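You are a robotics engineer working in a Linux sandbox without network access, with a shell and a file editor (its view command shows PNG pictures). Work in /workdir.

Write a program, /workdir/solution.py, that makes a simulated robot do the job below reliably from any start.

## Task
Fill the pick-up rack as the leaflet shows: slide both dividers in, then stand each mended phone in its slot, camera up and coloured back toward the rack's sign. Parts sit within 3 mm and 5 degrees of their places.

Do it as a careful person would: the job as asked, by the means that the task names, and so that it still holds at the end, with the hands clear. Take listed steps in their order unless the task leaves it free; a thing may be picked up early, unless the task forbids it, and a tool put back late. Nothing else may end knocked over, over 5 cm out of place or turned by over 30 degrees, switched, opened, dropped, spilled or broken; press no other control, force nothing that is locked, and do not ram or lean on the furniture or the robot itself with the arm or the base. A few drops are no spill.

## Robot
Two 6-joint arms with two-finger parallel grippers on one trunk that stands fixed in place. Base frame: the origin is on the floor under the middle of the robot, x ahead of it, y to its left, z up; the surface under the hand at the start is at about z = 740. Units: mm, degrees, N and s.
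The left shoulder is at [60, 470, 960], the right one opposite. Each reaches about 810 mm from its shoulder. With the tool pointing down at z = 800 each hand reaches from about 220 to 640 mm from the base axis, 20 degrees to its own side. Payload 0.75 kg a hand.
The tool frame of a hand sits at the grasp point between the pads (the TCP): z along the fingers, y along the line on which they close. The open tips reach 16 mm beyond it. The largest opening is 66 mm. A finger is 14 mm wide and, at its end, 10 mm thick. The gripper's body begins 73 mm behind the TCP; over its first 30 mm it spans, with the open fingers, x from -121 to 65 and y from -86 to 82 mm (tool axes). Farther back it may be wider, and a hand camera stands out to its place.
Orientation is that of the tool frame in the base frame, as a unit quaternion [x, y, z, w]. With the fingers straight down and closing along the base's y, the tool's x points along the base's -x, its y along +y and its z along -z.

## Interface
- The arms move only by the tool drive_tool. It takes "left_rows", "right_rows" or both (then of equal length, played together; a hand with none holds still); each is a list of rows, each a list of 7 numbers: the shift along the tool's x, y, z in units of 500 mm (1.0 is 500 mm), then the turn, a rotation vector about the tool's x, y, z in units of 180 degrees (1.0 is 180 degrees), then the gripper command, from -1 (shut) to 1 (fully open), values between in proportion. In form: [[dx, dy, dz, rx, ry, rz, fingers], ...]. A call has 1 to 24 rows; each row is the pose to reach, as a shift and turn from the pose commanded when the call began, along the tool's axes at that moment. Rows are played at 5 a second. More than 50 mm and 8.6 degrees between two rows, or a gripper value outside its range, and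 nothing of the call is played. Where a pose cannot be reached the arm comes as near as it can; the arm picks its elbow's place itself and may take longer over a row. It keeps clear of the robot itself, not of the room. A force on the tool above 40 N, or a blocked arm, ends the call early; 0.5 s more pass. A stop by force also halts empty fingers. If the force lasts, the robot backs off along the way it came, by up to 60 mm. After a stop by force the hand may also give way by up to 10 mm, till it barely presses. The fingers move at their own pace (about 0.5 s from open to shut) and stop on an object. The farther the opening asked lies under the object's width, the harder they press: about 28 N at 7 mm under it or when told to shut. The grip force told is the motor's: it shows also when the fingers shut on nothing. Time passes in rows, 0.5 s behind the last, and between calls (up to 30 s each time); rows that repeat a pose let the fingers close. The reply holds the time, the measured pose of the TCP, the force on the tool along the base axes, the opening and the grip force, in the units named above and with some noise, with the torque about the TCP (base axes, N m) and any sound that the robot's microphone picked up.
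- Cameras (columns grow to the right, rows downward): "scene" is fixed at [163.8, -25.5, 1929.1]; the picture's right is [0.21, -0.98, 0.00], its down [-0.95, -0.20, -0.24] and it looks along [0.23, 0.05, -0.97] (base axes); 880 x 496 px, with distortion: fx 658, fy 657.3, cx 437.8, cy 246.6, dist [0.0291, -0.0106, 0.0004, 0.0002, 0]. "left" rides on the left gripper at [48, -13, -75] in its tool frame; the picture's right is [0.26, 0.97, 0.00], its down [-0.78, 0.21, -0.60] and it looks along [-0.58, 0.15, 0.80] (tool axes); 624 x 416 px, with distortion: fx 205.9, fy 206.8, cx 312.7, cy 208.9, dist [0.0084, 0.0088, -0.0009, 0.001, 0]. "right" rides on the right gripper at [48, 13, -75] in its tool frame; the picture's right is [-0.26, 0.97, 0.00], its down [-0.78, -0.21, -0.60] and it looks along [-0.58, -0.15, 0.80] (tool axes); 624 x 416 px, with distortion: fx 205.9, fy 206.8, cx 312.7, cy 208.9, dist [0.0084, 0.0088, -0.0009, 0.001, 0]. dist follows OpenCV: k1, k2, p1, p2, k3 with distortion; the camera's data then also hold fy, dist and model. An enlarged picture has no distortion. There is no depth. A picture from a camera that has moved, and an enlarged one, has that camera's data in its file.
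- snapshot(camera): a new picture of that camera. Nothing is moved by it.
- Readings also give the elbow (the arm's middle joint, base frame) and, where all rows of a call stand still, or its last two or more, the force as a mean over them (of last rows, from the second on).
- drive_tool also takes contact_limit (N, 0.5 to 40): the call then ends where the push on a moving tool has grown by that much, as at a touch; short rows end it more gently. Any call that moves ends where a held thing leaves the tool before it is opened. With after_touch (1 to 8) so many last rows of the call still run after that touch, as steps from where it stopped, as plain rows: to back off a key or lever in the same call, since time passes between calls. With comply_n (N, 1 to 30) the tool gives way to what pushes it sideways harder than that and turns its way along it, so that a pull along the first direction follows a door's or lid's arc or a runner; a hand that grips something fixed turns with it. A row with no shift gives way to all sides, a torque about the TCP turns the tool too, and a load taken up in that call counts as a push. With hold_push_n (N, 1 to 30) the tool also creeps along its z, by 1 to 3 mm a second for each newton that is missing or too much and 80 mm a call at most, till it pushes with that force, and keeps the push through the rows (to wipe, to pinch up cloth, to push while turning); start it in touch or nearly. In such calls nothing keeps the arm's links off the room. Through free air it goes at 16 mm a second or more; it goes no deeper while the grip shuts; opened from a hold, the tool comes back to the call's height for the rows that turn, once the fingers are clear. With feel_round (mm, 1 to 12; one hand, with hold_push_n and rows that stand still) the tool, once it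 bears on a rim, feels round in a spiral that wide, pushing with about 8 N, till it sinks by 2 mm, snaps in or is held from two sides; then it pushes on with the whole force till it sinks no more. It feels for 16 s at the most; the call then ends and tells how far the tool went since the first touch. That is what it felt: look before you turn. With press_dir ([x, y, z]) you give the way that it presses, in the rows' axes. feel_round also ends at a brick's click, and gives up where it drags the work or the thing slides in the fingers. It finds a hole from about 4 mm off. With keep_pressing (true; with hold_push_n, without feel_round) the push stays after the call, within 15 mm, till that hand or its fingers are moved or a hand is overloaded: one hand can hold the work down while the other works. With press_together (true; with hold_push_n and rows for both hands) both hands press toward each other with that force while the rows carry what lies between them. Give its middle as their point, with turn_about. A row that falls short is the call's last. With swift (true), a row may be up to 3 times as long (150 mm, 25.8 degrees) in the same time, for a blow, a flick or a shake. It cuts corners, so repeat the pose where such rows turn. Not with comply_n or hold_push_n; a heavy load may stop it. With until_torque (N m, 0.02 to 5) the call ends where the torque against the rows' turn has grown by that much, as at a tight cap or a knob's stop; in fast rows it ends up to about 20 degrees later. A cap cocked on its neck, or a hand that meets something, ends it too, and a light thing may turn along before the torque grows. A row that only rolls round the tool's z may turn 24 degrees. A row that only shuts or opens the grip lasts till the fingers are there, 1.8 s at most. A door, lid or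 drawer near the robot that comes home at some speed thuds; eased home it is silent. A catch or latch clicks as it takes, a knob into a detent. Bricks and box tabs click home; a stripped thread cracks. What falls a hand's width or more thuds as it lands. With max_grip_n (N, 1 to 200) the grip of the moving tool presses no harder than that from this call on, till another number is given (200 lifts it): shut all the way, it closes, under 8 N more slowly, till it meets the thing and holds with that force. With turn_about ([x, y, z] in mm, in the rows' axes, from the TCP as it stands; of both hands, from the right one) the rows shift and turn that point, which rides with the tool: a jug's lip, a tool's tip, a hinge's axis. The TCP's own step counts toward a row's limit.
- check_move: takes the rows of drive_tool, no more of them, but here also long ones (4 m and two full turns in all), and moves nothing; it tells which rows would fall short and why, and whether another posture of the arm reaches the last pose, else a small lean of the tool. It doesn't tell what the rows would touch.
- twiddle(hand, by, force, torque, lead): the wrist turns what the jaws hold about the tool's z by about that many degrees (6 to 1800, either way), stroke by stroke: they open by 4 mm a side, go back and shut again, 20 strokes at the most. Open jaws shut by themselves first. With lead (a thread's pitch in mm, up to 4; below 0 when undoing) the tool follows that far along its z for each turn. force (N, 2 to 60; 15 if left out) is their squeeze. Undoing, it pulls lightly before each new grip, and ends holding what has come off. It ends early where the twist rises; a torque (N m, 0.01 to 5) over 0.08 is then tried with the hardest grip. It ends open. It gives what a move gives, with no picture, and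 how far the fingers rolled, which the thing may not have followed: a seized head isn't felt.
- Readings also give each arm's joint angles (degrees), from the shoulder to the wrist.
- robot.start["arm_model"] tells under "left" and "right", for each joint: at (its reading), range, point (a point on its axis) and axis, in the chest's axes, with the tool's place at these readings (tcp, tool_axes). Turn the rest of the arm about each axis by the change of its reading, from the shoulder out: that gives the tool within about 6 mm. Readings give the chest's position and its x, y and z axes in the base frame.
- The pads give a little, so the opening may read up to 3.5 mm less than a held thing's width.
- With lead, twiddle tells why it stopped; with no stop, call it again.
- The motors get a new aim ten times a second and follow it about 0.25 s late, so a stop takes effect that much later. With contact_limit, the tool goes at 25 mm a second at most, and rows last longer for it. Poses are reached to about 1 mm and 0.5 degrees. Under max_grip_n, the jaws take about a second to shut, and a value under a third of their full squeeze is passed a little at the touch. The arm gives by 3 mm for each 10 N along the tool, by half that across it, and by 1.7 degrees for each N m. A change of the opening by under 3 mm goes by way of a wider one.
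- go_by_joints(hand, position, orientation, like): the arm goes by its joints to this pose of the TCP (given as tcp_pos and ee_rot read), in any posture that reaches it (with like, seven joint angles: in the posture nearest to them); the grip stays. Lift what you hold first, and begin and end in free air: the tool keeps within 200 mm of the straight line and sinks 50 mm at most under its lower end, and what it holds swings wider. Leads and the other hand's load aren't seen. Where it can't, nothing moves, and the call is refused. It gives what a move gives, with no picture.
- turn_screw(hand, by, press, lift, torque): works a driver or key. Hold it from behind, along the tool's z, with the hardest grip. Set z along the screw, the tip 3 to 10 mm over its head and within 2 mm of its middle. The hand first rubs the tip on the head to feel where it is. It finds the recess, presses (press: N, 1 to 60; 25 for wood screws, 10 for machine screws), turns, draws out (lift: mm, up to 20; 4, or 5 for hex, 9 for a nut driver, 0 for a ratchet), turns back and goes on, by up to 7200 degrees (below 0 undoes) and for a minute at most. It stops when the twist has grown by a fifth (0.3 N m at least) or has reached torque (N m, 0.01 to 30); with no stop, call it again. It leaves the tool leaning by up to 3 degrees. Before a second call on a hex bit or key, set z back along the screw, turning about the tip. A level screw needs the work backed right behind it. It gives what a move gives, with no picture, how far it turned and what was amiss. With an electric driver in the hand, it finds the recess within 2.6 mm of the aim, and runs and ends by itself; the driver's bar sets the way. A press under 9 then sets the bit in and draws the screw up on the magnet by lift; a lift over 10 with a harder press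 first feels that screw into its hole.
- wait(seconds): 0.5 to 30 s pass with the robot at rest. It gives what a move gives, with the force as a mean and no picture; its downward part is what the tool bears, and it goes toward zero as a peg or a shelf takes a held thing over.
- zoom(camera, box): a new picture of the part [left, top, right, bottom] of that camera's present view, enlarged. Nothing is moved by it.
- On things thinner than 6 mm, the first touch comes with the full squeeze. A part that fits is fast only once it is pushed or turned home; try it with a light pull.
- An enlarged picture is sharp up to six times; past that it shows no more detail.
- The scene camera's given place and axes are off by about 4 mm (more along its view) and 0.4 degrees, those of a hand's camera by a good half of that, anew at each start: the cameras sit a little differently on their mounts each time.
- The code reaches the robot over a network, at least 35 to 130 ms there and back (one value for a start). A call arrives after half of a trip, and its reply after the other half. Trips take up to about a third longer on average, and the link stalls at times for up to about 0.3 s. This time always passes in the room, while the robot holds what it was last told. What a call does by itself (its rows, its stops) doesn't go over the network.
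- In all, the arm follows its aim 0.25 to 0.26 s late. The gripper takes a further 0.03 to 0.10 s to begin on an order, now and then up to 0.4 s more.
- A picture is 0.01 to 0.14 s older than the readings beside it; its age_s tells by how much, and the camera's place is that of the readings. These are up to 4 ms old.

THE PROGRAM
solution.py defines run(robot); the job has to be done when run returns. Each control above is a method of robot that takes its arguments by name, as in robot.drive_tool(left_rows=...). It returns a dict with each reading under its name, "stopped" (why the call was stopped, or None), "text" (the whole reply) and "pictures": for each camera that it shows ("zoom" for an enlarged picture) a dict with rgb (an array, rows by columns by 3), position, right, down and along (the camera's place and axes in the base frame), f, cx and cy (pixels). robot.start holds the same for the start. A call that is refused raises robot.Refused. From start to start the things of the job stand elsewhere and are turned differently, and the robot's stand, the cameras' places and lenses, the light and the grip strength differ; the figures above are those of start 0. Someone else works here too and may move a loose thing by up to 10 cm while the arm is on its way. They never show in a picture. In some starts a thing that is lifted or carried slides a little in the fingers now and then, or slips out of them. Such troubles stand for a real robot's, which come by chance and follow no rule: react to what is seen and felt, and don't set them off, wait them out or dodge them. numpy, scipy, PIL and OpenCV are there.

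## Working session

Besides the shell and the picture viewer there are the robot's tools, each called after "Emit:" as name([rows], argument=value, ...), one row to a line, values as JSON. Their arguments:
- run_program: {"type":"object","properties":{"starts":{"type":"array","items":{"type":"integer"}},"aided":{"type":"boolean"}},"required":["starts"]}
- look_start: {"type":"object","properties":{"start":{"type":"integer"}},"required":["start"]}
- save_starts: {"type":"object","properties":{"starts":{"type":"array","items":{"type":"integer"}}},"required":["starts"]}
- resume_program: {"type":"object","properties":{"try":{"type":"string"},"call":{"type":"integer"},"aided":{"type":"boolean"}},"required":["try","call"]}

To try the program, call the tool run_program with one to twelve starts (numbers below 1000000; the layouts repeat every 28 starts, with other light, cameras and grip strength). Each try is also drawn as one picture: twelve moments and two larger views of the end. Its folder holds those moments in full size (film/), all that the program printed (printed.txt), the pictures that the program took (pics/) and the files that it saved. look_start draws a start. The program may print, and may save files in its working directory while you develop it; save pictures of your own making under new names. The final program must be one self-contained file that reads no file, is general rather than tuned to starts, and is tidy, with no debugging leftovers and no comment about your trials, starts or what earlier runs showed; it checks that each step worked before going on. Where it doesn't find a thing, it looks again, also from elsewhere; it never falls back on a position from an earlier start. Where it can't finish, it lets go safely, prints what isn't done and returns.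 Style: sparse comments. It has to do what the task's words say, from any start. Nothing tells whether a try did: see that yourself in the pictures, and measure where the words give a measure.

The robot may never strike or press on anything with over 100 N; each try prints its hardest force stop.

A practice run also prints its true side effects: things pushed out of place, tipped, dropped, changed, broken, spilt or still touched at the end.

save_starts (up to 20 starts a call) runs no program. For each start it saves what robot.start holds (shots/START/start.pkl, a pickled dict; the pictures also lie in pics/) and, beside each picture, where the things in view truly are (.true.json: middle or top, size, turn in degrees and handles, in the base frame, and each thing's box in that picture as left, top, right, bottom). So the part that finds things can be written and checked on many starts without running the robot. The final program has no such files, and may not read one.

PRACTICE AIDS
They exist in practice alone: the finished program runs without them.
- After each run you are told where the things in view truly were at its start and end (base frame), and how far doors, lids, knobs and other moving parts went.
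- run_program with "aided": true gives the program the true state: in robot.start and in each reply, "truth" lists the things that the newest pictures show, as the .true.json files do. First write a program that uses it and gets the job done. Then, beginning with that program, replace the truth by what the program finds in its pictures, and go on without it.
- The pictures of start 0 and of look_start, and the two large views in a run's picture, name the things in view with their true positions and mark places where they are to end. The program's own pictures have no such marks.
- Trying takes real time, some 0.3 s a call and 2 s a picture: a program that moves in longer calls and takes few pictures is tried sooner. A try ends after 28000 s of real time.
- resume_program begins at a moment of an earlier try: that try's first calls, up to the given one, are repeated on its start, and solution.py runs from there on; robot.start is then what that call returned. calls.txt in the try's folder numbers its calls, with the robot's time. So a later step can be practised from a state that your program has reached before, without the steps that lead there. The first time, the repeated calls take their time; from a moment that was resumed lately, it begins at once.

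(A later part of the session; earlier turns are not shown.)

Emit:
run_program(starts=[56,59,68,86,60,62,63,64,65,69,57,67], aided=true)

```text
start 56: the program ran to its end; ended at 1286 s after 855 calls; force stops 0; side effects: none; picture: runs/027_start56/film.png
truly, at the start (base frame, mm): pick-up rack middle [576.0, -218.0, 788.0], turned 83.0 degrees; rack divider middle [350.0, -47.0, 796.0], turned -76.0 degrees; rack divider middle [360.0, -85.0, 796.0], turned -76.0 degrees; white mended phone middle [344.0, 251.0, 755.0], turned -89.0 degrees; blue mended phone middle [592.0, 277.0, 755.0], turned 87.0 degrees; orange mended phone middle [341.0, 71.0, 755.0], turned -90.0 degrees; green mended phone middle [591.0, 97.0, 755.0], turned -92.0 degrees; pink mended phone middle [295.0, 369.0, 754.0], turned 180.0 degrees; black mended phone middle [679.0, 368.0, 751.0], turned -83.0 degrees; red mended phone middle [342.0, 161.0, 755.0], turned 90.0 degrees; yellow mended phone middle [592.0, 187.0, 755.0], turned -92.0 degrees; purple mended phone middle [591.0, 7.0, 755.0], turned -88.0 degrees; short phone mat middle [343.0, 206.0, 745.0], turned -91.0 degrees; divider stand middle [355.0, -68.0, 752.0], turned -76.0 degrees; long phone mat middle [592.0, 187.0, 745.0], turned -90.0 degrees
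truly, at the end (base frame, mm): pick-up rack middle [542.0, -220.0, 788.0], turned 66.0 degrees; rack divider middle [526.0, -258.0, 800.0], turned 66.0 degrees; rack divider middle [560.0, -182.0, 800.0], turned 66.0 degrees; white mended phone middle [472.0, -281.0, 846.0], turned 66.0 degrees; blue mended phone middle [506.0, -203.0, 846.0], turned 66.0 degrees; orange mended phone middle [542.0, -126.0, 846.0], turned 65.0 degrees; green mended phone middle [510.0, -295.0, 828.0], turned 66.0 degrees; pink mended phone middle [543.0, -219.0, 828.0], turned 65.0 degrees; black mended phone middle [577.0, -145.0, 828.0], turned 66.0 degrees; red mended phone middle [544.0, -312.0, 810.0], turned 66.0 degrees; yellow mended phone middle [579.0, -235.0, 810.0], turned 66.0 degrees; purple mended phone middle [614.0, -159.0, 810.0], turned 66.0 degrees; mailer right front ear middle [317.0, 755.0, 741.0], turned to -0.0 degrees (shut 90.0, open 0.0); mailer right wall top middle [405.0, 708.0, 741.0], turned to 0.0 degrees (shut 90.0, open 0.0); mailer right inner wall middle [405.0, 673.0, 741.0], turned to 0.0 degrees (shut 90.0, open 0.0); mailer right outer wall middle [405.0, 744.0, 741.0], turned to -0.0 degrees (shut 90.0, open 0.0)
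truly, parts that move: mailer right front ear turns from 90 (shut) to 0 (open) degrees: -0 at the start, -0 to -0 on the way, -0 at the end; mailer right wall top turns from 90 (shut) to 0 (open) degrees: 0 at the start, 0 to 0 on the way, 0 at the end; mailer right inner wall turns from 90 (shut) to 0 (open) degrees: 0 at the start, 0 to 0 on the way, 0 at the end; mailer right outer wall turns from 90 (shut) to 0 (open) degrees: -0 at the start, -0 to -0 on the way, -0 at the end
Trying again: the black phone lies askew in the left hand.
Trying again: the black phone lies askew in the left hand.
Trying again: the fingers do not get round the pink phone.
Trying again: the pink phone is not where it was.
Trying again: the fingers do not get round the pink phone.
Trying again: the purple phone has left the left hand.
Trying again: the yellow phone has left the left hand.
The rack is filled.
calls 855 real 1873 sim 1286.1

start 59: the program ran to its end; ended at 914 s after 664 calls; force stops 0; side effects: none; picture: runs/027_start59/film.png
truly, at the start (base frame, mm): pick-up rack middle [512.0, -281.0, 788.0], turned 171.0 degrees; rack divider middle [332.0, -85.0, 796.0], turned -113.0 degrees; rack divider middle [317.0, -122.0, 796.0], turned -113.0 degrees; white mended phone middle [349.0, 253.0, 755.0], turned -87.0 degrees; blue mended phone middle [532.0, 265.0, 755.0], turned 87.0 degrees; orange mended phone middle [352.0, 73.0, 755.0], turned -88.0 degrees; green mended phone middle [582.0, 81.0, 755.0], turned -102.0 degrees; pink mended phone middle [333.0, 366.0, 754.0], turned 148.0 degrees; black mended phone middle [503.0, 413.0, 746.0], turned -90.0 degrees; red mended phone middle [350.0, 163.0, 755.0], turned 92.0 degrees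; yellow mended phone middle [532.0, 175.0, 755.0], turned -92.0 degrees; purple mended phone middle [485.0, -115.0, 744.0], turned -22.0 degrees; divider stand middle [324.0, -105.0, 752.0], turned -113.0 degrees; short phone mat middle [350.0, 208.0, 745.0], turned -89.0 degrees; long phone mat middle [532.0, 175.0, 745.0], turned -90.0 degrees
truly, at the end (base frame, mm): pick-up rack middle [512.0, -281.0, 788.0], turned 171.0 degrees; rack divider middle [472.0, -274.0, 800.0], turned 171.0 degrees; rack divider middle [554.0, -287.0, 800.0], turned 171.0 degrees; white mended phone middle [588.0, -334.0, 846.0], turned 171.0 degrees; blue mended phone middle [506.0, -322.0, 846.0], turned 171.0 degrees; orange mended phone middle [423.0, -307.0, 846.0], turned 171.0 degrees; green mended phone middle [596.0, -293.0, 828.0], turned 171.0 degrees; pink mended phone middle [512.0, -280.0, 828.0], turned 170.0 degrees; black mended phone middle [430.0, -266.0, 828.0], turned 170.0 degrees; red mended phone middle [601.0, -254.0, 810.0], turned 171.0 degrees; yellow mended phone middle [520.0, -243.0, 810.0], turned 170.0 degrees; purple mended phone middle [436.0, -228.0, 810.0], turned 171.0 degrees; mailer right front ear middle [317.0, 755.0, 741.0], turned to -0.0 degrees (shut 90.0, open 0.0); mailer right wall top middle [405.0, 708.0, 741.0], turned to 0.0 degrees (shut 90.0, open 0.0); mailer right inner wall middle [405.0, 673.0, 741.0], turned to 0.0 degrees (shut 90.0, open 0.0); mailer right outer wall middle [405.0, 744.0, 741.0], turned to -0.0 degrees (shut 90.0, open 0.0)
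truly, parts that move: mailer right front ear turns from 90 (shut) to 0 (open) degrees: -0 at the start, -0 to -0 on the way, -0 at the end; mailer right wall top turns from 90 (shut) to 0 (open) degrees: 0 at the start, 0 to 0 on the way, 0 at the end; mailer right inner wall turns from 90 (shut) to 0 (open) degrees: 0 at the start, 0 to 0 on the way, 0 at the end; mailer right outer wall turns from 90 (shut) to 0 (open) degrees: -0 at the start, -0 to -0 on the way, -0 at the end
Trying again: the fingers do not get round the black phone.
The rack is filled.
calls 664 real 1360 sim 913.5

start 68: the program ran to its end; ended at 1258 s after 923 calls; force stops 0; side effects: none; picture: runs/027_start68/film.png
truly, at the start (base frame, mm): pick-up rack middle [385.0, -297.0, 788.0], turned 177.0 degrees; rack divider middle [379.0, -95.0, 796.0], turned -90.0 degrees; rack divider middle [379.0, -135.0, 796.0], turned -90.0 degrees; white mended phone middle [386.0, 159.0, 755.0], turned -92.0 degrees; blue mended phone middle [639.0, 164.0, 755.0], turned -95.0 degrees; orange mended phone middle [374.0, -20.0, 755.0], turned -93.0 degrees; green mended phone middle [622.0, -363.0, 744.0], turned -171.0 degrees; pink mended phone middle [336.0, 275.0, 753.0], turned 46.0 degrees; black mended phone middle [629.0, 276.0, 755.0], turned 173.0 degrees; red mended phone middle [380.0, 70.0, 755.0], turned 87.0 degrees; yellow mended phone middle [553.0, 23.0, 755.0], turned -161.0 degrees; purple mended phone middle [547.0, -103.0, 755.0], turned 91.0 degrees; divider stand middle [379.0, -117.0, 752.0], turned -90.0 degrees; short phone mat middle [383.0, 114.0, 745.0], turned -94.0 degrees; long phone mat middle [586.0, 79.0, 745.0], turned -96.0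 degrees
truly, at the end (base frame, mm): pick-up rack middle [387.0, -297.0, 788.0], turned 177.0 degrees; rack divider middle [429.0, -299.0, 800.0], turned 177.0 degrees; rack divider middle [345.0, -294.0, 800.0], turned 177.0 degrees; white mended phone middle [467.0, -341.0, 846.0], turned 177.0 degrees; blue mended phone middle [384.0, -336.0, 846.0], turned 177.0 degrees; orange mended phone middle [300.0, -332.0, 846.0], turned 177.0 degrees; green mended phone middle [470.0, -301.0, 828.0], turned 177.0 degrees; pink mended phone middle [387.0, -296.0, 828.0], turned 177.0 degrees; black mended phone middle [303.0, -292.0, 828.0], turned 177.0 degrees; red mended phone middle [473.0, -260.0, 810.0], turned 177.0 degrees; yellow mended phone middle [390.0, -258.0, 810.0], turned 177.0 degrees; purple mended phone middle [306.0, -251.0, 810.0], turned 177.0 degrees; mailer right outer wall middle [405.0, 644.0, 741.0], turned to -0.0 degrees (shut 90.0, open 0.0); mailer right wall top middle [405.0, 608.0, 741.0], turned to 0.0 degrees (shut 90.0, open 0.0); mailer right inner wall middle [405.0, 573.0, 741.0], turned to 0.0 degrees (shut 90.0, open 0.0); mailer right back ear middle [493.0, 655.0, 741.0], turned to 0.0 degrees (shut 90.0, open 0.0)
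truly, parts that move: mailer right outer wall turns from 90 (shut) to 0 (open) degrees: -0 at the start, -0 to -0 on the way, -0 at the end; mailer right wall top turns from 90 (shut) to 0 (open) degrees: 0 at the start, 0 to 0 on the way, 0 at the end; mailer right inner wall turns from 90 (shut) to 0 (open) degrees: 0 at the start, 0 to 0 on the way, 0 at the end; mailer right back ear turns from 90 (shut) to 0 (open) degrees: 0 at the start, 0 to 0 on the way, 0 at the end; mailer right front ear turns from 90 (shut) to 0 (open) degrees: -0 at the start, -0 to -0 on the way, -0 at the end; mailer front wall turns from 90 (shut) to 0 (open) degrees: 0 at the start, 0 to 0 on the way, 0 at the end; mailer right lid wing turns from 90 (shut) to 0 (open) degrees: 0 at the start, 0 to 0 on the way, 0 at the end
Trying again: the black phone is not where it was.
Trying again: the black phone is not where it was.
Trying again: the black phone is not to be seen.
Trying again: the black phone is not to be seen.
Trying again: the black phone is not to be seen.
Leaving it for now: the black phone is not to be seen.
Trying again: the black phone is not where it was.
Trying again: the black phone is not to be seen.
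The rack is filled.
calls 923 real 2000 sim 1257.9

start 86: the program ran to its end; ended at 1298 s after 875 calls; force stops 0; side effects: none; picture: runs/027_start86/film.png
truly, at the start (base frame, mm): pick-up rack middle [407.0, -388.0, 788.0], turned -33.0 degrees; rack divider middle [338.0, -192.0, 796.0], turned -93.0 degrees; rack divider middle [336.0, -232.0, 796.0], turned -93.0 degrees; white mended phone middle [370.0, 115.0, 755.0], turned -88.0 degrees; blue mended phone middle [576.0, 93.0, 755.0], turned 78.0 degrees; orange mended phone middle [370.0, -65.0, 755.0], turned -89.0 degrees; green mended phone middle [597.0, -68.0, 755.0], turned 53.0 degrees; pink mended phone middle [348.0, 227.0, 755.0], turned -170.0 degrees; black mended phone middle [682.0, 216.0, 750.0], turned -88.0 degrees; red mended phone middle [332.0, 21.0, 755.0], turned -86.0 degrees; yellow mended phone middle [517.0, -173.0, 755.0], turned -110.0 degrees; purple mended phone middle [631.0, -375.0, 744.0], turned 14.0 degrees; short phone mat middle [370.0, 70.0, 745.0], turned -90.0 degrees; divider stand middle [337.0, -214.0, 752.0], turned -93.0 degrees; long phone mat middle [561.0, 4.0, 745.0], turned -99.0 degrees; charger middle [328.0, 334.0, 750.0], turned -94.0 degrees
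truly, at the end (base frame, mm): pick-up rack middle [458.0, -394.0, 788.0], turned -33.0 degrees; rack divider middle [423.0, -372.0, 800.0], turned -33.0 degrees; rack divider middle [493.0, -418.0, 800.0], turned -33.0 degrees; white mended phone middle [410.0, -317.0, 846.0], turned -33.0 degrees; blue mended phone middle [479.0, -362.0, 846.0], turned -33.0 degrees; orange mended phone middle [548.0, -408.0, 846.0], turned -33.0 degrees; green mended phone middle [388.0, -350.0, 828.0], turned -33.0 degrees; pink mended phone middle [458.0, -396.0, 828.0], turned -33.0 degrees; black mended phone middle [526.0, -440.0, 828.0], turned -33.0 degrees; red mended phone middle [365.0, -383.0, 810.0], turned -33.0 degrees; yellow mended phone middle [436.0, -428.0, 810.0], turned -33.0 degrees; purple mended phone middle [507.0, -472.0, 810.0], turned -33.0 degrees; mailer front wall middle [316.0, 725.0, 741.0], turned to 0.0 degrees (shut 90.0, open 0.0); mailer right front ear middle [317.0, 605.0, 741.0], turned to -0.0 degrees (shut 90.0, open 0.0); mailer middle [405.0, 725.0, 741.0], turned -90.0 degrees; mailer right outer wall middle [405.0, 594.0, 741.0], turned to -0.0 degrees (shut 90.0, open 0.0)
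truly, parts that move: mailer front wall turns from 90 (shut) to 0 (open) degrees: 0 at the start, 0 to 0 on the way, 0 at the end; mailer right front ear turns from 90 (shut) to 0 (open) degrees: -0 at the start, -0 to -0 on the way, -0 at the end; mailer left front ear turns from 90 (shut) to 0 (open) degrees: -0 at the start, -0 to -0 on the way, -0 at the end; mailer right outer wall turns from 90 (shut) to 0 (open) degrees: -0 at the start, -0 to -0 on the way, -0 at the end
Trying again: the rack is not where it was.
Trying again: the fingers do not get round the pink phone.
The rack is filled.
calls 875 real 1743 sim 1297.8

start 60: the program ran to its end; ended at 1119 s after 707 calls; force stops 0; side effects: none; picture: runs/027_start60/film.png
truly, at the start (base frame, mm): pick-up rack middle [542.0, -399.0, 788.0], turned 24.0 degrees; rack divider middle [408.0, -107.0, 796.0], turned -113.0 degrees; rack divider middle [392.0, -144.0, 796.0], turned -113.0 degrees; white mended phone middle [368.0, 161.0, 755.0], turned -71.0 degrees; blue mended phone middle [626.0, 123.0, 755.0], turned 85.0 degrees; orange mended phone middle [321.0, -305.0, 744.0], turned 15.0 degrees; green mended phone middle [619.0, -56.0, 755.0], turned -94.0 degrees; pink mended phone middle [341.0, 247.0, 755.0], turned -71.0 degrees; black mended phone middle [708.0, 237.0, 751.0], turned -80.0 degrees; red mended phone middle [395.0, 75.0, 755.0], turned 108.0 degrees; yellow mended phone middle [623.0, 33.0, 755.0], turned -94.0 degrees; purple mended phone middle [582.0, -166.0, 754.0], turned -96.0 degrees; divider stand middle [399.0, -127.0, 752.0], turned -113.0 degrees; short phone mat middle [381.0, 118.0, 745.0], turned -73.0 degrees; charger middle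 [328.0, 334.0, 750.0], turned -94.0 degrees; boxed cable middle [425.0, 335.0, 748.0], turned -87.0 degrees
truly, at the end (base frame, mm): pick-up rack middle [542.0, -399.0, 788.0], turned 24.0 degrees; rack divider middle [581.0, -382.0, 800.0], turned 24.0 degrees; rack divider middle [505.0, -416.0, 800.0], turned 24.0 degrees; white mended phone middle [450.0, -397.0, 846.0], turned 24.0 degrees; blue mended phone middle [526.0, -363.0, 846.0], turned 24.0 degrees; orange mended phone middle [604.0, -328.0, 846.0], turned 24.0 degrees; green mended phone middle [467.0, -434.0, 828.0], turned 24.0 degrees; pink mended phone middle [543.0, -399.0, 828.0], turned 23.0 degrees; black mended phone middle [618.0, -367.0, 828.0], turned 24.0 degrees; red mended phone middle [481.0, -470.0, 810.0], turned 24.0 degrees; yellow mended phone middle [558.0, -436.0, 810.0], turned 24.0 degrees; purple mended phone middle [633.0, -401.0, 810.0], turned 24.0 degrees; mailer front wall middle [316.0, 725.0, 741.0], turned to 0.0 degrees (shut 90.0, open 0.0); mailer right front ear middle [317.0, 605.0, 741.0], turned to -0.0 degrees (shut 90.0, open 0.0); mailer middle [405.0, 725.0, 741.0], turned -90.0 degrees; mailer right outer wall middle [405.0, 594.0, 741.0], turned to -0.0 degrees (shut 90.0, open 0.0)
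truly, parts that move: mailer front wall turns from 90 (shut) to 0 (open) degrees: 0 at the start, 0 to 0 on the way, 0 at the end; mailer right front ear turns from 90 (shut) to 0 (open) degrees: -0 at the start, -0 to -0 on the way, -0 at the end; mailer left front ear turns from 90 (shut) to 0 (open) degrees: -0 at the start, -0 to -0 on the way, -0 at the end; mailer right outer wall turns from 90 (shut) to 0 (open) degrees: -0 at the start, -0 to -0 on the way, -0 at the end; mailer right lid wing turns from 90 (shut) to 0 (open) degrees: 0 at the start, 0 to 0 on the way, 0 at the end; mailer right back ear turns from 90 (shut) to 0 (open) degrees: 0 at the start, 0 to 0 on the way, 0 at the end; mailer right inner wall turns from 90 (shut) to 0 (open) degrees: 0 at the start, 0 to 0 on the way, 0 at the end; mailer right wall top turns from 90 (shut) to 0 (open) degrees: 0 at the start, 0 to 0 on the way, 0 at the end
Trying again: the green phone has left the right hand.
Trying again: the fingers did not get the green phone.
The rack is filled.
calls 707 real 1495 sim 1118.6

start 62: the program ran to its end; ended at 1038 s after 686 calls; force stops 0; side effects: none; picture: runs/027_start62/film.png
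truly, at the start (base frame, mm): pick-up rack middle [593.0, -415.0, 788.0], turned -92.0 degrees; rack divider middle [380.0, -166.0, 796.0], turned -86.0 degrees; rack divider middle [384.0, -206.0, 796.0], turned -86.0 degrees; white mended phone middle [364.0, 85.0, 755.0], turned -83.0 degrees; blue mended phone middle [578.0, 52.0, 755.0], turned -95.0 degrees; orange mended phone middle [379.0, -95.0, 755.0], turned -84.0 degrees; green mended phone middle [551.0, -135.0, 755.0], turned -104.0 degrees; pink mended phone middle [356.0, 174.0, 755.0], turned -83.0 degrees; black mended phone middle [640.0, 148.0, 754.0], turned 105.0 degrees; red mended phone middle [317.0, -12.0, 754.0], turned -85.0 degrees; yellow mended phone middle [570.0, -47.0, 755.0], turned -104.0 degrees; purple mended phone middle [373.0, -462.0, 744.0], turned 100.0 degrees; short phone mat middle [368.0, 40.0, 745.0], turned -85.0 degrees; charger middle [328.0, 284.0, 750.0], turned -94.0 degrees; boxed cable middle [425.0, 285.0, 748.0], turned -87.0 degrees; long phone mat middle [570.0, -47.0, 745.0], turned -102.0 degrees
truly, at the end (base frame, mm): pick-up rack middle [583.0, -416.0, 788.0], turned -103.0 degrees; rack divider middle [593.0, -375.0, 800.0], turned -103.0 degrees; rack divider middle [573.0, -456.0, 800.0], turned -103.0 degrees; white mended phone middle [640.0, -343.0, 846.0], turned -103.0 degrees; blue mended phone middle [623.0, -425.0, 846.0], turned -103.0 degrees; orange mended phone middle [604.0, -506.0, 846.0], turned -103.0 degrees; green mended phone middle [601.0, -336.0, 828.0], turned -103.0 degrees; pink mended phone middle [583.0, -416.0, 828.0], turned -103.0 degrees; black mended phone middle [562.0, -498.0, 828.0], turned -103.0 degrees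; red mended phone middle [563.0, -326.0, 810.0], turned -103.0 degrees; yellow mended phone middle [545.0, -406.0, 810.0], turned -103.0 degrees; purple mended phone middle [525.0, -489.0, 810.0], turned -103.0 degrees; mailer front wall middle [316.0, 675.0, 741.0], turned to 0.0 degrees (shut 90.0, open 0.0); mailer left front ear middle [317.0, 795.0, 741.0], turned to -0.0 degrees (shut 90.0, open 0.0); mailer middle [405.0, 675.0, 741.0], turned -90.0 degrees; mailer right front ear middle [317.0, 555.0, 741.0], turned to -0.0 degrees (shut 90.0, open 0.0)
truly, parts that move: mailer front wall turns from 90 (shut) to 0 (open) degrees: 0 at the start, 0 to 0 on the way, 0 at the end; mailer left front ear turns from 90 (shut) to 0 (open) degrees: -0 at the start, -0 to -0 on the way, -0 at the end; mailer right front ear turns from 90 (shut) to 0 (open) degrees: -0 at the start, -0 to -0 on the way, -0 at the end; mailer right inner wall turns from 90 (shut) to 0 (open) degrees: 0 at the start, 0 to 0 on the way, 0 at the end; mailer right wall top turns from 90 (shut) to 0 (open) degrees: 0 at the start, 0 to 0 on the way, 0 at the end; mailer right lid wing turns from 90 (shut) to 0 (open) degrees: 0 at the start, 0 to 0 on the way, 0 at the end; mailer right back ear turns from 90 (shut) to 0 (open) degrees: 0 at the start, 0 to 0 on the way, 0 at the end
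The rack is filled.
calls 686 real 1502 sim 1038.0

start 63: the program ran to its end; ended at 1000 s after 660 calls; force stops 0; side effects: none; picture: runs/027_start63/film.png
truly, at the start (base frame, mm): pick-up rack middle [530.0, -202.0, 788.0], turned -5.0 degrees; rack divider middle [333.0, -33.0, 796.0], turned -102.0 degrees; rack divider middle [325.0, -72.0, 796.0], turned -102.0 degrees; white mended phone middle [361.0, 217.0, 755.0], turned -91.0 degrees; blue mended phone middle [617.0, 212.0, 751.0], turned -85.0 degrees; orange mended phone middle [352.0, 38.0, 755.0], turned -92.0 degrees; green mended phone middle [530.0, 26.0, 755.0], turned -91.0 degrees; pink mended phone middle [356.0, 328.0, 755.0], turned 109.0 degrees; black mended phone middle [526.0, 295.0, 755.0], turned 88.0 degrees; red mended phone middle [357.0, 127.0, 755.0], turned 88.0 degrees; yellow mended phone middle [528.0, 116.0, 755.0], turned -91.0 degrees; purple mended phone middle [549.0, -54.0, 755.0], turned 92.0 degrees; short phone mat middle [359.0, 172.0, 745.0], turned -93.0 degrees; divider stand middle [329.0, -54.0, 752.0], turned -102.0 degrees; long phone mat middle [528.0, 116.0, 745.0], turned -89.0 degrees; charger middle [328.0, 435.0, 750.0], turned -94.0 degrees
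truly, at the end (base frame, mm): pick-up rack middle [530.0, -202.0, 788.0], turned -5.0 degrees; rack divider middle [489.0, -198.0, 800.0], turned -5.0 degrees; rack divider middle [572.0, -205.0, 800.0], turned -5.0 degrees; white mended phone middle [451.0, -154.0, 846.0], turned -5.0 degrees; blue mended phone middle [535.0, -162.0, 846.0], turned -5.0 degrees; orange mended phone middle [617.0, -170.0, 846.0], turned -4.0 degrees; green mended phone middle [447.0, -194.0, 828.0], turned -5.0 degrees; pink mended phone middle [529.0, -201.0, 828.0], turned -5.0 degrees; black mended phone middle [613.0, -208.0, 828.0], turned -5.0 degrees; red mended phone middle [443.0, -235.0, 810.0], turned -5.0 degrees; yellow mended phone middle [526.0, -242.0, 810.0], turned -5.0 degrees; purple mended phone middle [609.0, -248.0, 810.0], turned -5.0 degrees; mailer right front ear middle [317.0, 705.0, 741.0], turned to -0.0 degrees (shut 90.0, open 0.0); mailer right outer wall middle [405.0, 694.0, 741.0], turned to -0.0 degrees (shut 90.0, open 0.0); mailer front wall middle [316.0, 825.0, 741.0], turned to 0.0 degrees (shut 90.0, open 0.0); mailer right wall top middle [405.0, 658.0, 741.0], turned to 0.0 degrees (shut 90.0, open 0.0)
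truly, parts that move: mailer right front ear turns from 90 (shut) to 0 (open) degrees: -0 at the start, -0 to -0 on the way, -0 at the end; mailer right outer wall turns from 90 (shut) to 0 (open) degrees: -0 at the start, -0 to -0 on the way, -0 at the end; mailer right wall top turns from 90 (shut) to 0 (open) degrees: 0 at the start, 0 to 0 on the way, 0 at the end; mailer front wall turns from 90 (shut) to 0 (open) degrees: 0 at the start, 0 to 0 on the way, 0 at the end; mailer right inner wall turns from 90 (shut) to 0 (open) degrees: 0 at the start, 0 to 0 on the way, 0 at the end
Trying again: the pink phone has left the left hand.
Trying again: the green phone lies askew in the left hand.
Trying again: the yellow phone is not where it was.
Trying again: the red phone has left the left hand.
The rack is filled.
calls 660 real 1448 sim 999.7

start 64: the program ran to its end; ended at 1003 s after 653 calls; force stops 1, the hardest at 40 N; side effects: none; picture: runs/027_start64/film.png
truly, at the start (base frame, mm): pick-up rack middle [591.0, -259.0, 788.0], turned 59.0 degrees; rack divider middle [370.0, -54.0, 796.0], turned -88.0 degrees; rack divider middle [372.0, -94.0, 796.0], turned -88.0 degrees; white mended phone middle [378.0, 199.0, 755.0], turned -88.0 degrees; blue mended phone middle [543.0, 223.0, 755.0], turned 83.0 degrees; orange mended phone middle [378.0, 19.0, 755.0], turned -89.0 degrees; green mended phone middle [532.0, 44.0, 755.0], turned -96.0 degrees; pink mended phone middle [352.0, 322.0, 752.0], turned 99.0 degrees; black mended phone middle [563.0, 343.0, 752.0], turned 77.0 degrees; red mended phone middle [339.0, -241.0, 744.0], turned -83.0 degrees; yellow mended phone middle [537.0, 134.0, 755.0], turned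 -96.0 degrees; purple mended phone middle [526.0, -46.0, 755.0], turned -92.0 degrees; short phone mat middle [378.0, 154.0, 745.0], turned -90.0 degrees; divider stand middle [371.0, -75.0, 752.0], turned -88.0 degrees; long phone mat middle [537.0, 134.0, 745.0], turned -94.0 degrees
truly, at the end (base frame, mm): pick-up rack middle [557.0, -262.0, 788.0], turned 54.0 degrees; rack divider middle [583.0, -228.0, 800.0], turned 54.0 degrees; rack divider middle [533.0, -296.0, 800.0], turned 54.0 degrees; white mended phone middle [477.0, -307.0, 846.0], turned 54.0 degrees; blue mended phone middle [525.0, -238.0, 846.0], turned 54.0 degrees; orange mended phone middle [576.0, -170.0, 846.0], turned 53.0 degrees; green mended phone middle [508.0, -330.0, 828.0], turned 54.0 degrees; pink mended phone middle [557.0, -263.0, 828.0], turned 54.0 degrees; black mended phone middle [606.0, -195.0, 828.0], turned 54.0 degrees; red mended phone middle [541.0, -353.0, 810.0], turned 54.0 degrees; yellow mended phone middle [588.0, -286.0, 810.0], turned 54.0 degrees; purple mended phone middle [639.0, -220.0, 810.0], turned 54.0 degrees; mailer right front ear middle [317.0, 705.0, 741.0], turned to -0.0 degrees (shut 90.0, open 0.0); mailer right outer wall middle [405.0, 694.0, 741.0], turned to -0.0 degrees (shut 90.0, open 0.0); mailer right wall top middle [405.0, 658.0, 741.0], turned to 0.0 degrees (shut 90.0, open 0.0); mailer front wall middle [316.0, 825.0, 741.0], turned to 0.0 degrees (shut 90.0, open 0.0)
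truly, parts that move: mailer right front ear turns from 90 (shut) to 0 (open) degrees: -0 at the start, -0 to -0 on the way, -0 at the end; mailer right outer wall turns from 90 (shut) to 0 (open) degrees: -0 at the start, -0 to -0 on the way, -0 at the end; mailer right wall top turns from 90 (shut) to 0 (open) degrees: 0 at the start, 0 to 0 on the way, 0 at the end; mailer front wall turns from 90 (shut) to 0 (open) degrees: 0 at the start, 0 to 0 on the way, 0 at the end
The rack is filled.
calls 653 real 1401 sim 1002.9

start 65: the program ran to its end; ended at 998 s after 643 calls; force stops 0; side effects: none; picture: runs/027_start65/film.png
truly, at the start (base frame, mm): pick-up rack middle [391.0, -397.0, 788.0], turned -41.0 degrees; rack divider middle [352.0, -160.0, 796.0], turned -78.0 degrees; rack divider middle [361.0, -199.0, 796.0], turned -78.0 degrees; white mended phone middle [370.0, 102.0, 755.0], turned -93.0 degrees; blue mended phone middle [562.0, 56.0, 755.0], turned 91.0 degrees; orange mended phone middle [365.0, -81.0, 755.0], turned -96.0 degrees; green mended phone middle [593.0, -136.0, 753.0], turned 144.0 degrees; pink mended phone middle [378.0, 192.0, 755.0], turned -93.0 degrees; black mended phone middle [607.0, 197.0, 750.0], turned 81.0 degrees; red mended phone middle [362.0, 12.0, 755.0], turned 86.0 degrees; yellow mended phone middle [538.0, -21.0, 755.0], turned -94.0 degrees; purple mended phone middle [618.0, -423.0, 744.0], turned 171.0 degrees; short phone mat middle [366.0, 57.0, 745.0], turned -95.0 degrees; divider stand middle [357.0, -181.0, 752.0], turned -78.0 degrees; long phone mat middle [538.0, -21.0, 745.0], turned -92.0 degrees; charger middle [328.0, 284.0, 750.0], turned -94.0 degrees
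truly, at the end (base frame, mm): pick-up rack middle [391.0, -397.0, 788.0], turned -41.0 degrees; rack divider middle [359.0, -369.0, 800.0], turned -41.0 degrees; rack divider middle [423.0, -424.0, 800.0], turned -41.0 degrees; white mended phone middle [354.0, -313.0, 846.0], turned -41.0 degrees; blue mended phone middle [416.0, -367.0, 846.0], turned -41.0 degrees; orange mended phone middle [478.0, -422.0, 846.0], turned -41.0 degrees; green mended phone middle [328.0, -344.0, 828.0], turned -41.0 degrees; pink mended phone middle [388.0, -397.0, 828.0], turned -41.0 degrees; black mended phone middle [453.0, -451.0, 828.0], turned -41.0 degrees; red mended phone middle [301.0, -373.0, 810.0], turned -41.0 degrees; yellow mended phone middle [365.0, -427.0, 810.0], turned -41.0 degrees; purple mended phone middle [426.0, -482.0, 810.0], turned -41.0 degrees; mailer front wall middle [316.0, 675.0, 741.0], turned to 0.0 degrees (shut 90.0, open 0.0); mailer middle [405.0, 675.0, 741.0], turned -90.0 degrees; mailer right front ear middle [317.0, 555.0, 741.0], turned to -0.0 degrees (shut 90.0, open 0.0); mailer right outer wall middle [405.0, 544.0, 741.0], turned to -0.0 degrees (shut 90.0, open 0.0)
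truly, parts that move: mailer front wall turns from 90 (shut) to 0 (open) degrees: 0 at the start, 0 to 0 on the way, 0 at the end; mailer right front ear turns from 90 (shut) to 0 (open) degrees: -0 at the start, -0 to -0 on the way, -0 at the end; mailer right outer wall turns from 90 (shut) to 0 (open) degrees: -0 at the start, -0 to -0 on the way, -0 at the end; mailer right lid wing turns from 90 (shut) to 0 (open) degrees: 0 at the start, 0 to 0 on the way, 0 at the end; mailer right back ear turns from 90 (shut) to 0 (open) degrees: 0 at the start, 0 to 0 on the way, 0 at the end; mailer right inner wall turns from 90 (shut) to 0 (open) degrees: 0 at the start, 0 to 0 on the way, 0 at the end; mailer right wall top turns from 90 (shut) to 0 (open) degrees: 0 at the start, 0 to 0 on the way, 0 at the end; mailer left front ear turns from 90 (shut) to 0 (open) degrees: -0 at the start, -0 to -0 on the way, -0 at the end
The rack is filled.
calls 643 real 1438 sim 998.0

start 69: the program ran to its end; ended at 1114 s after 774 calls; force stops 0; side effects: none; picture: runs/027_start69/film.png
truly, at the start (base frame, mm): pick-up rack middle [439.0, -276.0, 788.0], turned 0.0 degrees; rack divider middle [336.0, -131.0, 796.0], turned -105.0 degrees; rack divider middle [326.0, -170.0, 796.0], turned -105.0 degrees; white mended phone middle [359.0, 152.0, 755.0], turned -83.0 degrees; blue mended phone middle [526.0, 117.0, 755.0], turned 90.0 degrees; orange mended phone middle [375.0, -27.0, 755.0], turned -84.0 degrees; green mended phone middle [536.0, -63.0, 755.0], turned -89.0 degrees; pink mended phone middle [397.0, 279.0, 753.0], turned -55.0 degrees; black mended phone middle [570.0, 242.0, 753.0], turned -62.0 degrees; red mended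 phone middle [367.0, 63.0, 755.0], turned 96.0 degrees; yellow mended phone middle [531.0, 27.0, 755.0], turned -89.0 degrees; purple mended phone middle [627.0, -153.0, 751.0], turned -99.0 degrees; short phone mat middle [363.0, 108.0, 745.0], turned -85.0 degrees; divider stand middle [330.0, -152.0, 752.0], turned -105.0 degrees; long phone mat middle [531.0, 27.0, 745.0], turned -87.0 degrees; charger middle [328.0, 384.0, 750.0], turned -94.0 degrees
truly, at the end (base frame, mm): pick-up rack middle [439.0, -276.0, 788.0], turned 0.0 degrees; rack divider middle [482.0, -275.0, 800.0], turned 0.0 degrees; rack divider middle [398.0, -275.0, 800.0], turned 0.0 degrees; white mended phone middle [355.0, -237.0, 846.0], turned 0.0 degrees; blue mended phone middle [439.0, -237.0, 846.0], turned 0.0 degrees; orange mended phone middle [523.0, -234.0, 846.0], turned 0.0 degrees; green mended phone middle [355.0, -274.0, 828.0], turned 0.0 degrees; pink mended phone middle [438.0, -277.0, 828.0], turned 1.0 degrees; black mended phone middle [522.0, -276.0, 828.0], turned 0.0 degrees; red mended phone middle [355.0, -317.0, 810.0], turned 0.0 degrees; yellow mended phone middle [438.0, -317.0, 810.0], turned 0.0 degrees; purple mended phone middle [521.0, -314.0, 810.0], turned 0.0 degrees; mailer right front ear middle [317.0, 655.0, 741.0], turned to -0.0 degrees (shut 90.0, open 0.0); mailer front wall middle [316.0, 775.0, 741.0], turned to 0.0 degrees (shut 90.0, open 0.0); mailer right outer wall middle [405.0, 644.0, 741.0], turned to -0.0 degrees (shut 90.0, open 0.0); mailer middle [405.0, 775.0, 741.0], turned -90.0 degrees
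truly, parts that move: mailer right front ear turns from 90 (shut) to 0 (open) degrees: -0 at the start, -0 to -0 on the way, -0 at the end; mailer front wall turns from 90 (shut) to 0 (open) degrees: 0 at the start, 0 to 0 on the way, 0 at the end; mailer right outer wall turns from 90 (shut) to 0 (open) degrees: -0 at the start, -0 to -0 on the way, -0 at the end
The rack is filled.
calls 774 real 1530 sim 1113.4

start 57: the program ran to its end; ended at 961 s after 608 calls; force stops 0; side effects: none; picture: runs/027_start57/film.png
truly, at the start (base frame, mm): pick-up rack middle [518.0, -257.0, 788.0], turned -64.0 degrees; rack divider middle [318.0, -81.0, 796.0], turned -59.0 degrees; rack divider middle [338.0, -115.0, 796.0], turned -59.0 degrees; white mended phone middle [362.0, 214.0, 755.0], turned -89.0 degrees; blue mended phone middle [608.0, 239.0, 755.0], turned 82.0 degrees; orange mended phone middle [359.0, 34.0, 755.0], turned -90.0 degrees; green mended phone middle [594.0, 60.0, 755.0], turned -97.0 degrees; pink mended phone middle [364.0, 304.0, 755.0], turned -89.0 degrees; black mended phone middle [615.0, 329.0, 755.0], turned 82.0 degrees; red mended phone middle [360.0, 124.0, 755.0], turned 90.0 degrees; yellow mended phone middle [601.0, 150.0, 755.0], turned -97.0 degrees; purple mended phone middle [586.0, -30.0, 755.0], turned -93.0 degrees; short phone mat middle [361.0, 169.0, 745.0], turned -91.0 degrees; divider stand middle [329.0, -99.0, 752.0], turned -59.0 degrees; long phone mat middle [601.0, 150.0, 745.0], turned -95.0 degrees; boxed cable middle [425.0, 435.0, 748.0], turned -87.0 degrees
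truly, at the end (base frame, mm): pick-up rack middle [520.0, -255.0, 788.0], turned -64.0 degrees; rack divider middle [501.0, -218.0, 800.0], turned -64.0 degrees; rack divider middle [538.0, -293.0, 800.0], turned -64.0 degrees; white mended phone middle [522.0, -162.0, 846.0], turned -64.0 degrees; blue mended phone middle [556.0, -238.0, 846.0], turned -64.0 degrees; orange mended phone middle [593.0, -313.0, 846.0], turned -64.0 degrees; green mended phone middle [484.0, -180.0, 828.0], turned -64.0 degrees; pink mended phone middle [521.0, -255.0, 828.0], turned -65.0 degrees; black mended phone middle [558.0, -330.0, 828.0], turned -64.0 degrees; red mended phone middle [448.0, -196.0, 810.0], turned -64.0 degrees; yellow mended phone middle [484.0, -273.0, 810.0], turned -64.0 degrees; purple mended phone middle [521.0, -348.0, 810.0], turned -64.0 degrees; mailer right front ear middle [317.0, 705.0, 741.0], turned to -0.0 degrees (shut 90.0, open 0.0); mailer right outer wall middle [405.0, 694.0, 741.0], turned to -0.0 degrees (shut 90.0, open 0.0); mailer right wall top middle [405.0, 658.0, 741.0], turned to 0.0 degrees (shut 90.0, open 0.0); mailer front wall middle [316.0, 825.0, 741.0], turned to 0.0 degrees (shut 90.0, open 0.0)
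truly, parts that move: mailer right front ear turns from 90 (shut) to 0 (open) degrees: -0 at the start, -0 to -0 on the way, -0 at the end; mailer right outer wall turns from 90 (shut) to 0 (open) degrees: -0 at the start, -0 to -0 on the way, -0 at the end; mailer right wall top turns from 90 (shut) to 0 (open) degrees: 0 at the start, 0 to 0 on the way, 0 at the end; mailer front wall turns from 90 (shut) to 0 (open) degrees: 0 at the start, 0 to 0 on the way, 0 at the end
The rack is filled.
calls 608 real 1369 sim 960.5

start 67: the program ran to its end; ended at 1254 s after 809 calls; force stops 0; side effects: none; picture: runs/027_start67/film.png
truly, at the start (base frame, mm): pick-up rack middle [561.0, -438.0, 788.0], turned -16.0 degrees; rack divider middle [386.0, -198.0, 796.0], turned -83.0 degrees; rack divider middle [391.0, -237.0, 796.0], turned -83.0 degrees; white mended phone middle [383.0, 135.0, 755.0], turned -85.0 degrees; blue mended phone middle [631.0, 30.0, 755.0], turned 75.0 degrees; orange mended phone middle [392.0, -45.0, 755.0], turned -86.0 degrees; green mended phone middle [594.0, -146.0, 755.0], turned -104.0 degrees; pink mended phone middle [379.0, 224.0, 755.0], turned -85.0 degrees; black mended phone middle [649.0, 118.0, 755.0], turned 75.0 degrees; red mended phone middle [387.0, 45.0, 755.0], turned 94.0 degrees; yellow mended phone middle [613.0, -58.0, 755.0], turned -104.0 degrees; purple mended phone middle [576.0, -234.0, 755.0], turned -100.0 degrees; short phone mat middle [385.0, 90.0, 745.0], turned -87.0 degrees; divider stand middle [388.0, -219.0, 752.0], turned -83.0 degrees; charger middle [378.0, 334.0, 750.0], turned -94.0 degrees; long phone mat middle [613.0, -58.0, 745.0], turned -102.0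 degrees
truly, at the end (base frame, mm): pick-up rack middle [561.0, -438.0, 788.0], turned -16.0 degrees; rack divider middle [602.0, -449.0, 800.0], turned -16.0 degrees; rack divider middle [520.0, -427.0, 800.0], turned -16.0 degrees; white mended phone middle [493.0, -377.0, 846.0], turned -16.0 degrees; blue mended phone middle [573.0, -398.0, 846.0], turned -16.0 degrees; orange mended phone middle [652.0, -423.0, 846.0], turned -16.0 degrees; green mended phone middle [480.0, -415.0, 828.0], turned -16.0 degrees; pink mended phone middle [561.0, -437.0, 828.0], turned -16.0 degrees; black mended phone middle [641.0, -461.0, 828.0], turned -16.0 degrees; red mended phone middle [470.0, -454.0, 810.0], turned -16.0 degrees; yellow mended phone middle [551.0, -477.0, 810.0], turned -16.0 degrees; purple mended phone middle [631.0, -501.0, 810.0], turned -16.0 degrees; mailer front wall middle [366.0, 725.0, 741.0], turned to 0.0 degrees (shut 90.0, open 0.0); mailer right front ear middle [367.0, 605.0, 741.0], turned to -0.0 degrees (shut 90.0, open 0.0); mailer middle [455.0, 725.0, 741.0], turned -90.0 degrees; mailer left front ear middle [367.0, 845.0, 741.0], turned to -0.0 degrees (shut 90.0, open 0.0)
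truly, parts that move: mailer front wall turns from 90 (shut) to 0 (open) degrees: 0 at the start, 0 to 0 on the way, 0 at the end; mailer right front ear turns from 90 (shut) to 0 (open) degrees: -0 at the start, -0 to -0 on the way, -0 at the end; mailer left front ear turns from 90 (shut) to 0 (open) degrees: -0 at the start, -0 to -0 on the way, -0 at the end; mailer right inner wall turns from 90 (shut) to 0 (open) degrees: 0 at the start, 0 to 0 on the way, 0 at the end; mailer right back ear turns from 90 (shut) to 0 (open) degrees: 0 at the start, 0 to 0 on the way, 0 at the end; mailer right lid wing turns from 90 (shut) to 0 (open) degrees: 0 at the start, 0 to 0 on the way, 0 at the end; mailer right wall top turns from 90 (shut) to 0 (open) degrees: 0 at the start, 0 to 0 on the way, 0 at the end
Trying again: the blue phone has left the left hand.
The rack is filled.
calls 809 real 1636 sim 1254.0
```

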